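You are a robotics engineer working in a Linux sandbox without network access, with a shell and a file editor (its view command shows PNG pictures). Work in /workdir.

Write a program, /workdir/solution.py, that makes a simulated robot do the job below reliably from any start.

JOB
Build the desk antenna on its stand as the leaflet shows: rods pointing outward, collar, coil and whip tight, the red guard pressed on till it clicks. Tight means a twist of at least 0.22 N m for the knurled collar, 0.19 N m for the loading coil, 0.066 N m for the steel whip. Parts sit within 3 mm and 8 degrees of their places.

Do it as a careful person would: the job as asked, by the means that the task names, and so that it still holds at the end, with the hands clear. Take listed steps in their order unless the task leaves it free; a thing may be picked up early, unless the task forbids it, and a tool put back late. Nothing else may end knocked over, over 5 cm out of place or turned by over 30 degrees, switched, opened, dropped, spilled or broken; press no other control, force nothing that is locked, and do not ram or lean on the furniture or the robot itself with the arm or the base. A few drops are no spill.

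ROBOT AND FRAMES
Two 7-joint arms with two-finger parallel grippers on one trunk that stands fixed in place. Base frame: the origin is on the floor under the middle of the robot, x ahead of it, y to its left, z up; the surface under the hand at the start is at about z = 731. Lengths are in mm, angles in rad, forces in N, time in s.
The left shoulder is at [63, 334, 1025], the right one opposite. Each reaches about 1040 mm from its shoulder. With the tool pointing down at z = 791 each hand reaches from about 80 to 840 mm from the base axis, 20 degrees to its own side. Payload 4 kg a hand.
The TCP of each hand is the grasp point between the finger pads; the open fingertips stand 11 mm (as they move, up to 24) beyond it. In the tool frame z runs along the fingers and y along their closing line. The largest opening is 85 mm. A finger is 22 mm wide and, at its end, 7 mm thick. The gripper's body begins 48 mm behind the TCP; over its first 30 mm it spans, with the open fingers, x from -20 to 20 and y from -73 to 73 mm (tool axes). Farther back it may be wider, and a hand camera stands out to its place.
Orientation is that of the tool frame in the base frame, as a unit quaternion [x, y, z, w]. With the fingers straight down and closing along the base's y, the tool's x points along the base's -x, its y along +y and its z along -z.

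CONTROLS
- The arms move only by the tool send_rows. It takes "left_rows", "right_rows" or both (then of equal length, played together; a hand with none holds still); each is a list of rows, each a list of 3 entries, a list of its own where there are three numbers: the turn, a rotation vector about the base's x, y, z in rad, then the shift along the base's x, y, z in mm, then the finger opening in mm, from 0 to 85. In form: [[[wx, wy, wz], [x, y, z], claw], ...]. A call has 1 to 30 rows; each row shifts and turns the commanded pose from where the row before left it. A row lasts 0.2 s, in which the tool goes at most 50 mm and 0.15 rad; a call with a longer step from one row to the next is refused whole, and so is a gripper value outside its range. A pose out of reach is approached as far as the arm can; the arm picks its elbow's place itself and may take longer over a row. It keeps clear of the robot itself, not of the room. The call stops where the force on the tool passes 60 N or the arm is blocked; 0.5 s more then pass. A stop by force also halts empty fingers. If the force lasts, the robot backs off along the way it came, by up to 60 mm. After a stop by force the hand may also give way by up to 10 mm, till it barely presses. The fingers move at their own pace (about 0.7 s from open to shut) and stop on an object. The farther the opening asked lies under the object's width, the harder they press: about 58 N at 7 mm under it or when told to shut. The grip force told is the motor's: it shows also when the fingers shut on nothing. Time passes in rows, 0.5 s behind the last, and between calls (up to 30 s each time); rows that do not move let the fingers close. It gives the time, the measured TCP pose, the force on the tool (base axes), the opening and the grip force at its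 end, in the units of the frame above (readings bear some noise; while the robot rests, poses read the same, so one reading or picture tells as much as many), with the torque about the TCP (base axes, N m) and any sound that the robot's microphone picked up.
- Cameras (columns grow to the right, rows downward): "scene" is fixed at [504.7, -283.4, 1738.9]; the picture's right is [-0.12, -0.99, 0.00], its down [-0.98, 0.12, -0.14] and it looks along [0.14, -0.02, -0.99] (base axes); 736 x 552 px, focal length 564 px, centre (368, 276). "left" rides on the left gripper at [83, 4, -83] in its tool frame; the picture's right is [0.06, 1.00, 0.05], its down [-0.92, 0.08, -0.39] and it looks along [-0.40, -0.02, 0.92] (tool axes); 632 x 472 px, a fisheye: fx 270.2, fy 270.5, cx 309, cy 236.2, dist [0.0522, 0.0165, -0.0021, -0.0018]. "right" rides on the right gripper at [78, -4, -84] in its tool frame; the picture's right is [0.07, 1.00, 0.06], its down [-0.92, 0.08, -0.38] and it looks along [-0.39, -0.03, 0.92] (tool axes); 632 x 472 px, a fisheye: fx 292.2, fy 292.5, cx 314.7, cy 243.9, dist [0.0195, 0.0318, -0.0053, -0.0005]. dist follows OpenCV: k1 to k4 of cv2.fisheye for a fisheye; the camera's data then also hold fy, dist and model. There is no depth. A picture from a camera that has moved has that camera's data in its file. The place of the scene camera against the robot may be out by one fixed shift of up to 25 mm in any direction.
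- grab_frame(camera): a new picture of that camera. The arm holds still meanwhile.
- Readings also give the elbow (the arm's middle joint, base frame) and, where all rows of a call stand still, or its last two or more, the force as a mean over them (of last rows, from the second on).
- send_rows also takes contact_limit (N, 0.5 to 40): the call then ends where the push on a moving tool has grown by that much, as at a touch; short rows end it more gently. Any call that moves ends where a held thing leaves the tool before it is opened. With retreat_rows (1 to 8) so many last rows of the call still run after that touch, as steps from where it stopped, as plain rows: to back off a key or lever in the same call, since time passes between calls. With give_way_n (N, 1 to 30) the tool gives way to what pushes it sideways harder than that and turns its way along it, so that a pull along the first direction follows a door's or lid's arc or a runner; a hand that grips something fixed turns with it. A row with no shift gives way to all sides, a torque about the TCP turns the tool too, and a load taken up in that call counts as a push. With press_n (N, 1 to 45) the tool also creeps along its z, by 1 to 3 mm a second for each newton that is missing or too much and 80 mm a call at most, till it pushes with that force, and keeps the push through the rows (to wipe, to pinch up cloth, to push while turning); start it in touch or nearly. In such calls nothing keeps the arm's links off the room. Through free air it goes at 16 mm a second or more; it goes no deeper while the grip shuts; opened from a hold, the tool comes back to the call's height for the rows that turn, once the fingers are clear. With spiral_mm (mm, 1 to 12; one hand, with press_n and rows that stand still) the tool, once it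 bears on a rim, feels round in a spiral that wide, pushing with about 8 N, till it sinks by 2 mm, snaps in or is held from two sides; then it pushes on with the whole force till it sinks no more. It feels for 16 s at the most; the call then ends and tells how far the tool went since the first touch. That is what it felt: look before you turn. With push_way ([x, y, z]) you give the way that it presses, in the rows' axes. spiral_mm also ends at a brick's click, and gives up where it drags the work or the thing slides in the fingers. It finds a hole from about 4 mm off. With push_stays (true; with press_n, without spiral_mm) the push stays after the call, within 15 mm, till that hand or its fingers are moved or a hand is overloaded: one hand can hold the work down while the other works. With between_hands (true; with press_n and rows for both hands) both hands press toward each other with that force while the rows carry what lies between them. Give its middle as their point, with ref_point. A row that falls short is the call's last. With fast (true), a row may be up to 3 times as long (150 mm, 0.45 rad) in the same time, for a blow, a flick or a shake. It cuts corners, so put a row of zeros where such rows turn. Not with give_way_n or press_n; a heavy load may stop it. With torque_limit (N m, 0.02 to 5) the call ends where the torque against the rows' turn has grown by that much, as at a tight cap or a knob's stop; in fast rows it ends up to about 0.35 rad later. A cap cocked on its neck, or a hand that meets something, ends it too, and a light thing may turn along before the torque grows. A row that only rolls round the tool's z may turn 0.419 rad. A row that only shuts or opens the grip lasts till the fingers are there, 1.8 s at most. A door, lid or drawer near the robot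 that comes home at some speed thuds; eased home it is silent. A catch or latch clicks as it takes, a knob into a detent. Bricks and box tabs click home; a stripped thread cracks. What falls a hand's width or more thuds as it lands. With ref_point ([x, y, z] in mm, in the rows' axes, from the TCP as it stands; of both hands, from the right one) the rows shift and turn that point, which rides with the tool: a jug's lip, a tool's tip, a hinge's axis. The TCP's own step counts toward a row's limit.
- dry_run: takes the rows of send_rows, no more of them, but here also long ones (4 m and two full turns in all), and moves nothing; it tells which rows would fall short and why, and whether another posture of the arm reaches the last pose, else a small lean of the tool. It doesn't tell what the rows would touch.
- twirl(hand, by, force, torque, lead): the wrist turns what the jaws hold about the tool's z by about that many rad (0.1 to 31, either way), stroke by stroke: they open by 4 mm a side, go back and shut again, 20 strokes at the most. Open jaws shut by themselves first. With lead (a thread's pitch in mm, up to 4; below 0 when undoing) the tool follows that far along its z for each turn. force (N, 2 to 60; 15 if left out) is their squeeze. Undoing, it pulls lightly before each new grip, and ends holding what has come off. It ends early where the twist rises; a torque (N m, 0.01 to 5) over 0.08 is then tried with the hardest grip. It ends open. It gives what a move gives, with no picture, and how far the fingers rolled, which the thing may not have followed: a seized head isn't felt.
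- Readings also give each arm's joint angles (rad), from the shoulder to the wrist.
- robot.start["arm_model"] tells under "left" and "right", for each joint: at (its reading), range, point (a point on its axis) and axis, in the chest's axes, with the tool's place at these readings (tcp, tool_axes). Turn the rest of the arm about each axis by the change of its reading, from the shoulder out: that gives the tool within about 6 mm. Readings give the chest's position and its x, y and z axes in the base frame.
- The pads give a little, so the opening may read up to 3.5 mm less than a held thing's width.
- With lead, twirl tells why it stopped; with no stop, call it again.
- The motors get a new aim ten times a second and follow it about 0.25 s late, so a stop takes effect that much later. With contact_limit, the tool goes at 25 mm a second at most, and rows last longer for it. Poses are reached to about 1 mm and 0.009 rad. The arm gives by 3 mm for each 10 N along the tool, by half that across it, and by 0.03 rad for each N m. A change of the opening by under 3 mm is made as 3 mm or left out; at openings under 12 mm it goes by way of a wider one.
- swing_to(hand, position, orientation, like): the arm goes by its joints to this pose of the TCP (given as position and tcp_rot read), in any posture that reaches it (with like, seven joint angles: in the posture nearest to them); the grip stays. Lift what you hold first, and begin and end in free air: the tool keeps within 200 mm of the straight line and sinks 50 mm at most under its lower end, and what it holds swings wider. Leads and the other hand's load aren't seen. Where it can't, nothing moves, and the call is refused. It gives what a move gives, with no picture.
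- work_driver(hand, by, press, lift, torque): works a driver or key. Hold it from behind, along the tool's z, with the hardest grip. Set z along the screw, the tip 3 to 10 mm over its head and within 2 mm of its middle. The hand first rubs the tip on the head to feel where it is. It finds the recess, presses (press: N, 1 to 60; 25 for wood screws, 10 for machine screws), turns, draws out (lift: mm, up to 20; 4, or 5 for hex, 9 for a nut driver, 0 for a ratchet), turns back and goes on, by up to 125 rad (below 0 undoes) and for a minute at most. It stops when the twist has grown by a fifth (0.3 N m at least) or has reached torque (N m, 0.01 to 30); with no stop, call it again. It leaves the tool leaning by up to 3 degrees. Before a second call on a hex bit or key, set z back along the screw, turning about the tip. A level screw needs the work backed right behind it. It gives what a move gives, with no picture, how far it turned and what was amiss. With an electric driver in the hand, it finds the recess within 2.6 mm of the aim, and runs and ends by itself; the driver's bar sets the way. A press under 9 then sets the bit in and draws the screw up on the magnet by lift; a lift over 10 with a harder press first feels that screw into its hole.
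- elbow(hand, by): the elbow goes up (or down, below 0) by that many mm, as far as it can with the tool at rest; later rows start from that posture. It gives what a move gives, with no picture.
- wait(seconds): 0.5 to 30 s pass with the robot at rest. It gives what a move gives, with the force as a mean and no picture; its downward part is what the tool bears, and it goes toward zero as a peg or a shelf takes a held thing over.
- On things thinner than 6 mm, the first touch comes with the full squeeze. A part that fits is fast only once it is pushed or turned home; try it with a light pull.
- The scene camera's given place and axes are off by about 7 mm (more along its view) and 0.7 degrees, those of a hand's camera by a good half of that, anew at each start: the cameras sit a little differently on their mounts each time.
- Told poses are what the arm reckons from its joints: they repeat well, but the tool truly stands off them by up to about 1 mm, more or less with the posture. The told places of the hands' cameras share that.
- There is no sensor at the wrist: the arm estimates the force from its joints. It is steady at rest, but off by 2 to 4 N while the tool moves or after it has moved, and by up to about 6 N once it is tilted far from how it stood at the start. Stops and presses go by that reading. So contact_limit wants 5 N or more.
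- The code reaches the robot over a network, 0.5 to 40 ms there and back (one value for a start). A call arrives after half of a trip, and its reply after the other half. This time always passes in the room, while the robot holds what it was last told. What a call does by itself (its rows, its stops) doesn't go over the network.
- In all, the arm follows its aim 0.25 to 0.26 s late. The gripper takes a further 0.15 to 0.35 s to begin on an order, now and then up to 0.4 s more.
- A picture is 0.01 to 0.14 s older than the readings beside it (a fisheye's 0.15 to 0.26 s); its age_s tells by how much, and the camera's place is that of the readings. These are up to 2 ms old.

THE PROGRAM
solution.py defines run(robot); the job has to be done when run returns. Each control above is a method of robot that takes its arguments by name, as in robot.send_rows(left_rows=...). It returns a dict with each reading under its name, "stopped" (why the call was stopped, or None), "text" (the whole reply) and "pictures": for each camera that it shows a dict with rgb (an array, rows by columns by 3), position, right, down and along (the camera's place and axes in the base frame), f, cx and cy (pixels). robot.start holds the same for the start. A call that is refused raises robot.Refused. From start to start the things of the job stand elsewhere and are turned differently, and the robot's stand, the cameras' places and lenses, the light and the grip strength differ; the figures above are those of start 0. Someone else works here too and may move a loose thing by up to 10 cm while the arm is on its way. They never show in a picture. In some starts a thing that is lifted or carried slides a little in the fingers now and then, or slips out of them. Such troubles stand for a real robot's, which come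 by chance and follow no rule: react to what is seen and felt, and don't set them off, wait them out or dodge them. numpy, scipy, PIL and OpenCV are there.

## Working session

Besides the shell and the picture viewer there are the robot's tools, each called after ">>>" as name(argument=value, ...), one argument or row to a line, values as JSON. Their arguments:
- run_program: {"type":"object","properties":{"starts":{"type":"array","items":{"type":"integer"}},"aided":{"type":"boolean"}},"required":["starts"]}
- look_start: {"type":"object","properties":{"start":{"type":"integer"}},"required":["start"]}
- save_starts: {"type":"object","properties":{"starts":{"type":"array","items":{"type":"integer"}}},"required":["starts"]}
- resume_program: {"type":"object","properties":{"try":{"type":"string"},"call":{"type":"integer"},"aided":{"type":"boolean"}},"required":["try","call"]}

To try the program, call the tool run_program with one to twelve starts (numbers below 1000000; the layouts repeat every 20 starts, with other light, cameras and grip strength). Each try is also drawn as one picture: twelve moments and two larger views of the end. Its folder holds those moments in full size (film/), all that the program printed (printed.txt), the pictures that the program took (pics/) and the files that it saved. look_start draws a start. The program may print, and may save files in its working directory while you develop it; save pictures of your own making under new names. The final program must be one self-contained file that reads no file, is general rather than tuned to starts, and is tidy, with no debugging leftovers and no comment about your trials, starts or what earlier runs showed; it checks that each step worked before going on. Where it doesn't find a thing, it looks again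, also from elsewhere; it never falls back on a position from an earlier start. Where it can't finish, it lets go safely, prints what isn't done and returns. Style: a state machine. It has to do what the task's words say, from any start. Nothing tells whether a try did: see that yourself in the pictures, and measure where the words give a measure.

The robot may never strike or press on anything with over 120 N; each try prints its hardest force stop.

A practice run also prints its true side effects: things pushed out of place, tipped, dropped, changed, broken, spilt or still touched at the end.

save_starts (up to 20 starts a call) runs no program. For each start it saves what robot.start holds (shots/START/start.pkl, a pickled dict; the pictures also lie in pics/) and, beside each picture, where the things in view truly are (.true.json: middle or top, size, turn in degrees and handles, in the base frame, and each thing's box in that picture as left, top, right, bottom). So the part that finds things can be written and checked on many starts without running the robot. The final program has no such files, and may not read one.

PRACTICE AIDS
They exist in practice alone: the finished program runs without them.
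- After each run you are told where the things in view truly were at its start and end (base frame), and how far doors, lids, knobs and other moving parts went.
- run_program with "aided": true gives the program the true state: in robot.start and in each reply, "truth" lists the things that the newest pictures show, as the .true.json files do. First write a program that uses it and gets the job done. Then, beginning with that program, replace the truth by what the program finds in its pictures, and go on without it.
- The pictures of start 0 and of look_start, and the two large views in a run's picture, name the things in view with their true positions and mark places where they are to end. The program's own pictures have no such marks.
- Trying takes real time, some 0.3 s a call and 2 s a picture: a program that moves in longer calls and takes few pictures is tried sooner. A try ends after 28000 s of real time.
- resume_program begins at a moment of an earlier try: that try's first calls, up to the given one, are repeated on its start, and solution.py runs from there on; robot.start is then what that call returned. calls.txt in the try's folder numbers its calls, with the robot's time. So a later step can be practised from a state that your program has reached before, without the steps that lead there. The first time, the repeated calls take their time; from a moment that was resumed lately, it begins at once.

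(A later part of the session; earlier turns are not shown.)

```bash
cd /workdir && ls && cat build.sh && wc -l src/* && cat src/i_job.py
```

```text
build.sh
cal0.npy
cal10.npy
dev.py
devtail.py
e1.py
e10.py
e11.py
e13.py
e14.py
e15.py
e16.py
e17.py
e18.py
e19.py
e2.py
e20.py
e21.py
e22.py
e23.py
e24.py
e25.py
e26.py
e27.py
e28.py
e29.py
e3.py
e30.py
e4.py
e5.py
e6.py
e7.py
e8.py
e9.py
ed.py
exp.py
fin.py
hd.py
lg.sh
lib0.py
lib1.py
m1.py
m2.py
mont.py
o1.txt
o2.txt
o3.txt
o4.txt
pics
prod.py
prof.out
runs
sh.sh
shots
showtrue.py
solution.py
src
src_020
src_028
src_029
start0
t1.py
t10.py
t11.py
t12.py
t13.py
t14.py
t15.py
t16.py
t17.py
t18.py
t19.py
t2.py
t20.py
t21.py
t22.py
t23.py
t24.py
t25.py
t26.py
t27.py
t28.py
t29.py
t3.py
t30.py
t31.py
t32.py
t33.py
t34.py
t35.py
t36.py
t37.py
t38.py
t39.py
t4.py
t40.py
t41.py
t42.py
t43.py
t44.py
t45.py
t46.py
t47.py
t48.py
t49.py
t5.py
t50.py
t51.py
t52.py
t53.py
t54.py
t55.py
t56.py
t57.py
t58.py
t59.py
t6.py
t60.py
t61.py
t62.py
t63.py
t64.py
t65.py
t66.py
t67.py
t68.py
t69.py
t7.py
t70.py
t71.py
t72.py
t8.py
t9.py
tw.py
v
vis0.py
xtra1.py
#!/bin/sh
# build.sh -> prod.py ; build.sh dev [snapfile] -> solution.py with logging (optionally resuming) ; build.sh final -> solution.py = prod.py
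cd /workdir; cat src/[a-z]_*.py > prod.py
[ "$1" = dev ] && cat prod.py devtail.py > solution.py
[ -n "$2" ] && echo "RESUME='/workdir/$2'" >> solution.py
[ "$1" = final ] && cp prod.py solution.py
python3 -c "import prod,solution"
    93 src/a_head.py
   128 src/b_shapes.py
    61 src/c_kit.py
   292 src/d_sight.py
   236 src/e_find.py
   227 src/f_arm.py
   318 src/g_room.py
   142 src/h_plan.py
   914 src/i_job.py
  2411 total

# ---------------------------------------------------------------- the job

@dataclass(frozen=True)
class Step:
    """A step of the leaflet. Heights are those of the part's foot over the table, at the nominal size."""
    kind: Kind
    ledges: tuple           # where it may catch on its way down; the first is the top of what takes it
    seat: float
    travel: float = 0.0     # how far above its seat it may stop before it is screwed or pressed
    pitch: float = 0.0
    turns: float = 0.0
    tight: float = 0.0      # the least twist in N m
    reserve: float = 0.0    # more twist for a part that may ease while the later ones are screwed on


STEPS = [
    Step(SLEEVE, (162, 92, 76), 22),
    Step(HUB, (162, 92), 76),
    *[Step(ROD, (94,), 80)] * 4,
    Step(DISC, (162, 132), 106),
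    Step(COLLAR, (162, 132), 120, travel=10.5, pitch=1.5, turns=6.7, tight=0.22, reserve=0.13),
    Step(INSULATOR, (162,), 134),
    Step(COIL, (162,), 152, travel=7.5, pitch=1.0, turns=5.1, tight=0.19),
    Step(WHIP, (203,), 196, travel=5.0, pitch=0.8, turns=3.6, tight=0.066),
    Step(GUARD, (288,), 278, travel=4.0),
]
SURVEY = [(430, -720, 0), (450, -400, 0), (450, -60, 0), (640, 0, 23), (640, -270, 23), (640, -530, 23), (620, -780, 23)]
SEEN = 0.22                 # the least match of a thing that is really there
SPARE_TURNS = 6             # how much longer than it should a part is screwed at the most
CLEAR = 20                  # how much the fingers open to swing back round a part
DRAGGED = 15 * DEG          # a turn of the held stand that only a tight part can bring about
TRIES = 10                  # how often one step may go wrong

State = Enum('State', 'SURVEY CALIBRATE FIND CHOOSE SHIFT_STAND PICK SET_DOWN CARRY INSERT STEADY SCREW TIGHTEN RELEASE '
                      'PRESS CHECK RECOVER SEARCH WITHDRAW DONE')


class Gauge:
    """Measures a twist. The torque reading has a new error after each move, so it takes many readings."""
    SCATTER = 0.11

    def __init__(self):
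        self.idle, self.loaded = [], []

    def twist(self, count):
        """The mean twist in the last so many readings, and its standard error."""
        return np.mean(self.loaded[-count:]) - np.mean(self.idle), self.SCATTER * math.sqrt(1 / count + 1 / len(self.idle))

    def proves(self, least):
        return any(twist - 3.3 * error > least for twist, error in map(self.twist, range(1, len(self.loaded) + 1)))


class Builder:
    """The state machine. Each state is the method of its name, which returns the next state."""

    def __init__(self, robot):
        self.bench = Bench()
        self.arm, self.room = Arm(robot, self.bench, 'right'), Room(self.bench)
        self.helper = Helper(Arm(robot, self.bench, 'left'), self.arm, self.room)
        self.views = []
        self.stand, self.loose, self.mounted = None, [], []
        self.slide = np.zeros(3)    # how the stand has yet to be slid
        self.at_first = []          # the parts as they lay at the beginning
        self.part = self.plan = None
        self.hold = None            # the tool in the frame of the part, while it is in the hand
        self.looks_held = None      # the part in the tool's frame as the camera has it
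        self.mounting = False       # whether the part goes to the stand, or to a better place on the table
        self.target = None
        self.arc = (0.0, 0.0)       # the angles between which the hand swings while it screws
        self.above = 0.0            # how far the part still has to be screwed down
        self.turns, self.gauge = 0.0, Gauge()
        self.unsure = []            # lying parts whose ends have not been told apart yet
        self.put_aside = []
        self.doubtful = []          # mounted rods to be checked again before the disc covers them
        self.shunned = []           # holds that failed in this step
        self.troubles, self.failed, self.furthest = 0, None, 0

    @property
    def step(self):
        return STEPS[min(len(self.mounted), len(STEPS) - 1)]

    @property
    def scale(self):
        return self.bench.scale

    def run(self, state=State.SURVEY, last=(State.DONE,)):
        while state not in last:
            try:
                state = getattr(self, state.name.lower())()
            except (Trouble, self.arm.robot.Refused) as trouble:
                self.troubles, self.failed = self.troubles + 1, state
                print(f'{self.step.kind.name}, {state.name.lower()}: {trouble}')
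                if self.troubles > TRIES:
                    raise CannotFinish(str(trouble))
                if self.part and state is not State.WITHDRAW:
                    state = State.RECOVER

    def give_up(self):
        """Puts down what is in the hand and takes the hand away."""
        self.troubles = TRIES - 3
        with contextlib.suppress(CannotFinish):
            if self.part:
                self.run(State.RECOVER, (State.CHOOSE, State.SEARCH))
            if self.stand:
                self.run(State.WITHDRAW)

    # ------------------------------------------------------------ moving and looking

    def obstacles(self, without):
        return self.room.obstacles(without).met_by(self.arm, arm_surface(self.helper.arm))

    def send_helper_aside(self):
        try:
            self.helper.leave()
        except NoWay:
            self.withdraw()
            self.helper.leave()

    def travel(self, goal, opening=SHUT):
        """Takes the hand, with what it holds, to a pose."""
        load = NO_LOAD
        if self.hold:
            points = thinned(self.hold.inverse()(self.part.kind.shape.hull * self.scale), 7)
            load = np.column_stack([points, np.full(len(points), 3.0)])
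        move(self.arm, goal, opening, self.obstacles(self.hold and self.part), load)

    def look_at(self, point, distance, side=EZ):
        """A picture of a point from about that far off on one side of it."""
        camera, ray = np.array([80.0, 0, -84]), unit(np.array([-0.2, 0, 1]))
        leans = [np.zeros(3), *(angle * DEG * level(way * DEG) for angle in (12, 25, 40) for way in range(0, 360, 45))]
        axes = [hand(spin * DEG, lean) for spin in range(0, 360, 30) for lean in leans]
        tools = [Pose(point - R @ (camera + ray * distance * far), R) for far in (1, 1.3, 1.7, 2.4) for R in axes]
        costs = strain(tools) + [25 * angle_between(-tool.R @ ray, side) ** 2 - 4 * -tool.R[2, 2]
                                 + 8 * length(tool(camera) - point) / distance
                                 + 0.5 * length(tool.R - self.arm.tool.R) for tool in tools]
        order = np.argsort(costs)[:400]
        gaps = self.room.obstacles().clearance([tools[i] for i in order], (25, OPEN), airborne=True)
        costs = costs[order] + excess(gaps, 29, 10)
        for i in np.argsort(costs)[:24:8]:
            if np.isfinite(costs[i]):
                with contextlib.suppress(NoWay):
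                    self.travel(tools[order[i]], SHUT if self.hold else OPEN)
                    return self.arm.look()
        raise NoWay('no free place to look from')

    def look_round(self, point, distance, slant, ways):
        """Pictures of a point from some ways round it, in degrees from its far side."""
        for way in ways:
            with contextlib.suppress(NoWay):
                yield self.look_at(point, distance, unit(EZ + slant * level(bearing(point - SHOULDER) + way * DEG)))

    def nominal(self, height):
        return self.bench.table + height * self.scale

    # ------------------------------------------------------------ getting to know the bench

    def survey(self):
        self.helper.leave()
        for back in (0, 60):
            for x, y, lean in SURVEY:
                self.travel(Pose(np.array([x - back, y + back, 1000.0]), hand(0, -lean * DEG * EY)), OPEN)
                self.views.append(self.arm.look())
            found = find_stand(self.views)
            if found:
                self.stand = found
                self.room.things = [found]
                return State.CALIBRATE
        raise CannotFinish('the stand was not found')

    def calibrate(self):
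        """Looks at the stand with the hand spun and leant, which shows how the camera is mounted."""
        outward = bearing(self.stand.pose.p - SHOULDER)
        above = self.stand.pose.p + (162 * self.scale + 50) * EZ - 20 * level(outward)
        for spin, lean, way in ((-110, 0, 0), (-90, 27, 180), (-30, 0, 0), (0, 30, -90), (50, 0, 0), (90, 27, 0), (150, 0, 0)):
            axes = [hand(outward + spin * DEG, share * lean * DEG * level(outward + way * DEG)) for share in (1, 0.6, -1, 0)]
            tools = [within_reach(Pose(above - 120 * R[:, 2] * [1, 1, 0], R), 690) for R in axes]
            with contextlib.suppress(NoWay):
                self.travel(tools[np.isfinite(strain(tools)).argmax()])
                self.views.append(self.arm.look())
        calibrate(self.bench, [self.stand], self.views, (12, 9, 6, 4, 3))
        square_up(self.stand, self.views)
        if match(self.stand, self.views) < SEEN:
            raise CannotFinish('the camera could not be calibrated on the stand')
        return State.FIND

    def vacant(self, points):
        """Which points lie on the bench and not on a known thing."""
        free = within_bench(points[:, 0], points[:, 1])
        for thing in self.room.things:
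            free &= np.linalg.norm((points - middle_of(thing, self.bench))[:, :2], axis=1) > thing.kind.size + 3
        return free

    def find(self):
        wanted = [HUB, SLEEVE, COLLAR, ROD, ROD, ROD, ROD, COIL, GUARD, FULL_HOLDER, DISC, INSULATOR]
        views, self.room.things = self.views, [self.stand]
        for again in (False, True):
            if again and wanted:
                self.room.carve(self.views)
                views = list(self.sweep(np.array([550, -400, self.bench.table]), 650))
            for kind in dict.fromkeys(wanted):
                ups = rests(kind) if again else [EX] if kind in (COIL, GUARD) else [EZ]
                found = detect(kind, views, ups, self.vacant, 3 + wanted.count(kind))
                kit = np.mean([thing.pose.p for thing in self.room.things], 0)
                found = [(score - length(thing.pose.p - kit) ** 2 / 1e6 * (kind is INSULATOR), thing)
                         for score, thing in found if score > SEEN + 0.08 * (kind.colour == 'pale')]
                for _, thing in sorted(found, key=lambda pair: -pair[0])[:wanted.count(kind)]:
                    wanted.remove(kind)
                    self.room.things.append(thing)
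        self.unsure = [thing for thing in self.room.things if thing.kind in (COIL, GUARD)]
        calibrate(self.bench, [thing for thing in self.room.things if thing not in self.unsure], self.views, (4, 3, 2, 1.5))
        square_up(self.stand, self.views)
        for holder in [thing for thing in self.room.things if thing.kind is FULL_HOLDER]:
            holder.kind = HOLDER
            self.room.things.append(Thing(WHIP, holder.pose.shifted(WHIP_IN_HOLDER.p * self.scale)))
        self.loose = [thing for thing in self.room.things if thing.kind in GRIPS]
        self.at_first = [copy.copy(thing) for thing in self.loose]
        self.room.carve(self.views)
        if length((self.stand.pose.p - LEFT_SHOULDER)[:2]) > Helper.REACH:
            self.slide = self.room.best_slide(self.stand, self.loose)
        return State.CHOOSE

    def sweep(self, around, radius):
        """Pictures of the bench within some distance of a point, the nearest first."""
        points = [np.array([x, y, self.bench.table]) for x in (380, 580, 780) for y in range(-900, 200, 200)]
        points = [point for point in points if length(point - around) < radius]
        while points:
            around = points.pop(int(np.argmin([length(point - around) for point in points])))
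            with contextlib.suppress(NoWay):
                yield self.look_at(around, 260)

    def tell_ends(self, thing):
        """A close look shows which end of a lying part is its top."""
        self.part = thing
        view = self.look_at(middle_of(thing, self.bench), 135)
        views = [view.without(self.in_front(thing, view))]
        orient(thing, views, ON_TABLE)
        if match(thing, views) < SEEN:
            raise Trouble(f'the {thing.kind.name} is no longer where it was')
        self.unsure.remove(thing)

    # ------------------------------------------------------------ choosing the next move

    def sockets(self, hub):
        return [hub * Pose((socket + 4 * EZ) * self.scale, turn(bearing(socket) * EZ)) for socket in SOCKETS]

    def seats(self, step):
        """The poses in which a part is in its place."""
        if step.kind is ROD:
            return [pose for pose in self.sockets(self.mounted[1].pose)
                    if all(length(pose.p - rod.pose.p) > 10 for rod in self.mounted[2:])]
        count = step.kind.folds or 24
        return [self.stand.pose * Pose(step.seat * self.scale * EZ, turn(2 * math.pi * i / count * EZ)) for i in range(count)]

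    def seat_like(self, pose):
        return min(self.seats(self.step), key=lambda seat: length(seat.R - pose.R))

    def rise(self, step):
        """How far the hand goes straight up from a mounted part."""
        return self.scale * max(step.ledges[0] - step.seat, step.kind.shape.high[2] - max(GRIPS[step.kind][0].floor, 0)) + 12

    def roofed(self, thing):
        """Whether a part lies where the mounted rods may be over it or over the hand that takes it."""
< truncated lines 420-778 >
...:
            tool, part = self.arm.tool, self.held_pose()
            self.arm.follow([tool.turned(turn(by * i / 6 * EZ), part.p) for i in range(1, 7)], press_n=6, push_way=[0, 0, -1])
            if self.held_pose().p[2] < height - 2:
                return

    def swing(self, angle, drop=0.0, **options):
        """Turns the hand about the post, and reads the torque."""
        arm, count = self.arm, math.ceil(abs(angle) / 0.14 + 1e-6)
        arm.follow([arm.tool.turned(turn(angle * t * EZ), self.target.p).shifted(-drop * t * EZ)
                    for t in np.arange(1, count + 1) / count], **options)
        return arm.moment(self.target.p)

    def loosen_grip(self):
        self.arm.grip(self.plan.width + CLEAR)
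        self.gauge.idle.append(self.arm.moment(self.target.p))

    def stroke_angle(self):
        middle = sum(self.arc) / 2
        return middle + wrap(bearing((self.held_pose().R @ self.target.R.T)[:, 0]) - middle)

    def follow_stand(self):
        """Looks where the stand is now. Tells by how much it was turned along with the part."""
        before = self.stand.pose.R
        self.locate_stand(self.arm.look())
        self.target = Pose(self.seat_like(self.target).p, self.target.R)
        return turn_vector(before @ self.stand.pose.R.T)[2]

    def centre_hand(self):
        tool = (self.target * self.hold).turned(turn(self.stroke_angle() * EZ), self.target.p)
        self.arm.settle(tool.shifted(self.above * EZ), 0.6)

    def steady(self):
        """The left hand holds the stand down."""
        self.helper.hold(self.stand)
        self.follow_stand()
        self.arc = self.stroke(self.target * self.hold, self.target.p, 0)
        self.turns, self.gauge = 0.0, Gauge()
        return State.SCREW

    def screw(self):
        """One stroke with a light grip. A thick part, on which the pads do not slip easily, ends its thread in short steps."""
        arm, step, gauge = self.arm, self.step, self.gauge
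        begin, end = self.arc
        if self.turns > step.turns + SPARE_TURNS:
            raise Trouble('the part does not get tight')
        if self.turns:
            self.helper.press()
            gauge.idle.append(self.swing(begin - self.stroke_angle(), rest=2))
            if self.follow_stand() > DRAGGED:
                return State.TIGHTEN
            self.centre_hand()
        arm.squeeze(self.plan.width, 30)
        gauge.loaded, left, resists = [], self.stroke_angle() - end, False
        while left > 0.03 and not resists:
            free = left if step.kind is WHIP else 2 * math.pi * (step.turns - 1.3 - self.turns)
            first, angle = self.stroke_angle(), min(max(free, 0.14), left)
            drop = min(self.above, step.pitch * angle / (2 * math.pi))
            gauge.loaded.append(self.swing(-angle, drop, torque_limit=0.65))
            turned = first - self.stroke_angle()
            resists = turned < angle - 0.15 or len(gauge.idle) > 3 and gauge.proves(0)
            left, self.above = left - angle, self.above - drop * turned / angle
            self.turns += max(turned, 0.1) / (2 * math.pi)
        self.loosen_grip()
        return State.TIGHTEN if resists or self.turns > step.turns else State.SCREW

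    def tighten(self):
        """Short strokes with the hardest grip, till the twist is surely enough.

        That is so where the readings prove it, where it drags the stand from under the left hand,
        or where the pads have slipped for long at a high enough mean reading.
        """
        tight, gauge, angle = self.step.tight, self.gauge, 0.1 if self.helper.holding else 0.03
        gauge.loaded, dragged, done = [], 0.0, False
        self.swing(np.clip(self.stroke_angle(), self.arc[1], max(self.arc[1], self.arc[0] - 7 * angle)) - self.stroke_angle())
        while self.turns < self.step.turns + SPARE_TURNS:
            gauge.idle += [self.swing(angle) for _ in range(7)]
            self.follow_stand()
            self.centre_hand()
            self.arm.grip(SHUT)
            for _ in range(7):
                if not done:
                    gauge.loaded.append(self.swing(-angle))
                    self.turns += angle / (2 * math.pi)
                    dragged += self.follow_stand() if gauge.twist(1)[0] > 0.2 else 0.0
                    done = gauge.proves(tight + self.step.reserve) or self.helper.holding and dragged > DRAGGED
            self.loosen_grip()
            twist, error = gauge.twist(len(gauge.loaded))
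            if done or len(gauge.loaded) > 20 and error < 0.3 * tight < twist - 0.5 * tight:
                self.swing(-self.stroke_angle())
                self.centre_hand()
                return State.RELEASE
            if twist < 0.5 * tight:
                break
        return State.SCREW

    def release(self):
        if self.hold:
            self.let_go(8 if self.step.kind is ROD else 14, self.rise(self.step))
        self.part.pose = self.target
        self.send_helper_aside()
        return State.CHECK

    @property
    def unclicked(self):
        return self.step.kind is GUARD and not any(sound in self.arm.heard for sound in ('click', 'snap'))

    def press(self):
        """Pushes on the guard with the shut fingertips, harder and harder, till it clicks.

        They bear flat on it, or with their low edge on its middle where the hand has to lean.
        The guard jams if it tilts, so they are kept from drifting aside.
        """
        arm, top = self.arm, self.part.pose(GUARD.shape.high[2] * self.scale * EZ)
        outward = bearing(top - SHOULDER)
        aim = top + 8 * EZ + min(self.troubles, 1.2) * level(outward + 2.4 * self.troubles)
        leans = np.array([0, 2, *range(5, 27, 3)]) * DEG
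        axes = [hand(outward, lean * level(outward - 90 * DEG)) for lean in leans]
        tools = [Pose(aim - R @ [-10.5 * (lean > 3 * DEG), 0, fingertip(SHUT)], R) for R, lean in zip(axes, leans)]
        over = tools[np.argmin(strain(tools) + 100 * leans ** 2 + 5 * (leans > 3 * DEG))]
        self.travel(over.shifted(8 * EZ))
        arm.settle(over, 0.5)
        way, touch = -5 * EZ, over.p

        def aside():
            drift = (arm.tool.p - touch) * [1, 1, 0]
            return arm.give() - unit(drift) * min(2.5 * length(drift), 3)

        try:
            arm.shift(way, 2)
            while self.unclicked and arm.force[2] < 22 and arm.tool.p[2] > over.p[2] - 16:
                touch = arm.tool.p if arm.force[2] < 7 else touch
                way = way + aside() - 2.5 * EZ
                arm.follow([arm.tool.shifted(aside() - 2.5 * EZ)], rest=2)
            for push in (26, 30, 34, 38, 42, *[45] * 6):
                if self.unclicked and arm.force[2] > 15:
                    arm.follow([arm.tool.shifted(aside())], rest=5, press_n=push, push_way=unit(way).tolist())
        finally:
            arm.lift_off()
            arm.rise(25)
            arm.grip(OPEN)
        if self.unclicked:
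            raise Trouble('the guard does not click')
        return State.CHECK

    def in_place(self, view):
        """Whether a picture shows the part on its seat, rather than over it or not at all."""
        part = self.part
        self.locate_stand(view)
        seat = self.seat_like(part.pose)
        yaws, droops = (np.arange(-5, 6), (0, 2, 4)) if part.kind is ROD else (np.arange(-4, 5, 2) * (part.kind is HUB), (0,))

        def best(heights):
            options = [Thing(part.kind, seat * Pose(height * EZ, turn(DEG * np.array([0, droop, yaw]))))
                       for height, droop, yaw in itertools.product(heights, droops, set(yaws))]
            return max(((match(thing, [view], 0.3), thing) for thing in options), key=lambda pair: pair[0])

        score, seen = best(range(-1, 3 + 3 * self.unclicked))
        if score < max(0.6 * SEEN, 0.7 * best(range(4, 16, 2))[0]):
            return False
        part.pose = Pose(seat.p, turn(bearing(fit(seen, [view], SPINNING, FINE, seat.p).pose.R[:, 0]) * EZ))
        return True

    def check(self):
        part, middle = self.part, middle_of(self.part, self.bench)
        at_hand = [self.arm.look()] if length(self.arm.tool.p - middle) < 200 else []
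        views = itertools.chain(at_hand, self.look_round(middle, 220, 0.6, (110, -110, 180)))
        if not any(map(self.in_place, views)):
            raise Trouble('the part does not show in its place')
        if self.unclicked:
            return State.PRESS
        print(f'{part.kind.name}: in place')
        self.loose.remove(part)
        self.mounted.append(part)
        self.part, self.shunned, self.arm.heard = None, [], ''
        if len(self.mounted) > self.furthest:
            self.furthest, self.troubles = len(self.mounted), 0
        return State.CHOOSE

    # ------------------------------------------------------------ when something went wrong

    def recover(self):
        """Tries again with the part if it is still in the hand, or else frees the hand to look for it."""
        arm, part, self.doubtful = self.arm, self.part, self.mounted[2:6]
        with contextlib.suppress(NoWay):
            self.helper.leave()
        if self.failed is State.PRESS:
            return State.CHECK
        if self.failed is State.RELEASE:
            return State.RELEASE
        if self.failed in (State.STEADY, State.SCREW, State.TIGHTEN):
            self.let_go(CLEAR, self.rise(self.step))
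            part.pose = self.target.shifted(self.above * EZ)
            return State.CHOOSE
        if self.hold and arm.width > 2:
            if self.failed is State.CARRY and self.troubles % 2:
                return State.CARRY
            if self.failed in (State.CARRY, State.INSERT, State.SET_DOWN) and self.plan.targets != [part.pose]:
                self.plan = replace(self.plan, targets=[part.pose])
                self.shunned.append(self.plan.hold)
                if self.failed is State.INSERT:
                    self.lift()
                return State.SET_DOWN
            if arm.asked == SHUT:
                self.lower(part.pose.p[2], ())
        if self.hold:
            part.pose, self.hold = self.held_pose(), None
        if self.failed not in (State.CHOOSE, State.SEARCH):
            arm.grip(max(arm.asked, self.plan.opening))
            arm.rise(self.rise(self.step) if part.pose.p[2] > self.nominal(60) else HOVER)
        return State.SEARCH

    def search(self):
        """Looks for the part in hand: round where it was last, then farther and farther off."""
        part, kind = self.part, self.part.kind
        self.send_helper_aside()
        for group in (self.loose, self.unsure, self.room.things):
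            if part in group:
                group.remove(part)
        seated = Thing(kind, self.seats(self.step)[0])
        self.room.suspected = [seated] if kind is self.step.kind else []
        views, tried = [], []
        for view in self.search_views(np.array([*middle_of(part, self.bench)[:2], self.bench.table]), seated):
            views = [view, *views[:3]]
            found = [(score - 0.1, thing) for score, thing in [(match(part, views), copy.copy(part)), *self.on_post(kind, views)]]
            for score, thing in found + detect_anywhere(kind, views, self.room.things)[:4] if views[1:] else ():
                middle = middle_of(thing, self.bench)
                if score > 0.8 * SEEN and all(length(middle - other) > 15 for other in tried) and not self.look_alike(thing):
                    tried.append(middle)
                    if self.examine(thing):
                        part.pose, self.room.suspected = thing.pose, []
                        self.loose.append(part)
                        self.room.things.append(part)
                        return State.CHOOSE
        raise CannotFinish(f'the {kind.name} was not found')

    def search_views(self, place, seated):
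        """Pictures round a place, of the part's seat, of the stand's foot under the hub, and of the whole bench."""
        foot = self.stand.pose.p
        by_stand = length(place - foot) < 100
        yield from self.look_round(middle_of(seated, self.bench), 200, 0.6, (110, -110) * by_stand)
        yield from self.look_round(place, 270 + 150 * by_stand, 0.45, (90, 180, -90))
        yield from self.look_round(foot + 30 * EZ, 260, 0.75, range(0, 360, 60) if self.mounted[1:] else ())
        yield from self.sweep(place, 1200)

    def on_post(self, kind, views):
        """The best match of the part on its way into its place, where it may have fallen or caught."""
        step = self.step
        options = [Thing(kind, seat.shifted(height * EZ)) for seat in self.seats(step)[:4 if kind.folds else 1]
                   for height in np.arange(0, (step.ledges[0] - step.seat) * self.scale + 1, 1.5) if kind is step.kind]
        return sorted(((match(thing, views), thing) for thing in options), key=lambda pair: -pair[0])[:1]

    def look_alike(self, thing):
        """Whether the first pictures show the same there, while the real part lay elsewhere."""
        middle = middle_of(thing, self.bench)
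        return (any(part.kind is thing.kind for part in self.at_first)
                and all(length(middle - middle_of(part, self.bench)) > 35 for part in self.at_first)
                and length((middle - self.stand.pose.p)[:2]) > 85
                and match(thing, nearest_views(self.views, middle, 3)) > 0.6 * SEEN)

    def examine(self, thing):
        """Close pictures from three sides show how a part lies. Tells whether it is really there."""
        middle = middle_of(thing, self.bench)
        others = list(self.room.things)
        self.room.things.append(thing)
        try:
            views = [*self.look_round(middle, 160, 0.6, (110, -110)), *self.look_round(middle, 160, 0, (0,))]
            views = [view.without(self.in_front(thing, view)) for view in views]
        finally:
            self.room.things = others
        if len(views) < 2:
            return False
        score = settle_pose(thing, views)
        for other_score, other in self.on_post(thing.kind, views):
            if length((other.pose.p - thing.pose.p)[:2]) < 8 and other_score > 0.75 * score:
                thing.pose = other.pose
        return score > SEEN * {INSULATOR: 1.75, WHIP: 1.35}.get(thing.kind, 1.2) and not self.look_alike(thing)

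    def withdraw(self):
        away = self.stand.pose.p + 300 * level(bearing(SHOULDER - self.stand.pose.p) + 60 * DEG)
        self.travel(within_reach(Pose(np.array([max(away[0], 380), away[1], self.bench.table + 330]),
                                      hand(bearing(away - SHOULDER)))), OPEN)
        return State.DONE


def run(robot):
    builder = Builder(robot)
    try:
        builder.run()
        print('The antenna is built.')
    except CannotFinish as reason:
        builder.give_up()
        print(f'Stopped: {reason}. Not done:', ', '.join(step.kind.name for step in STEPS[len(builder.mounted):]))
```

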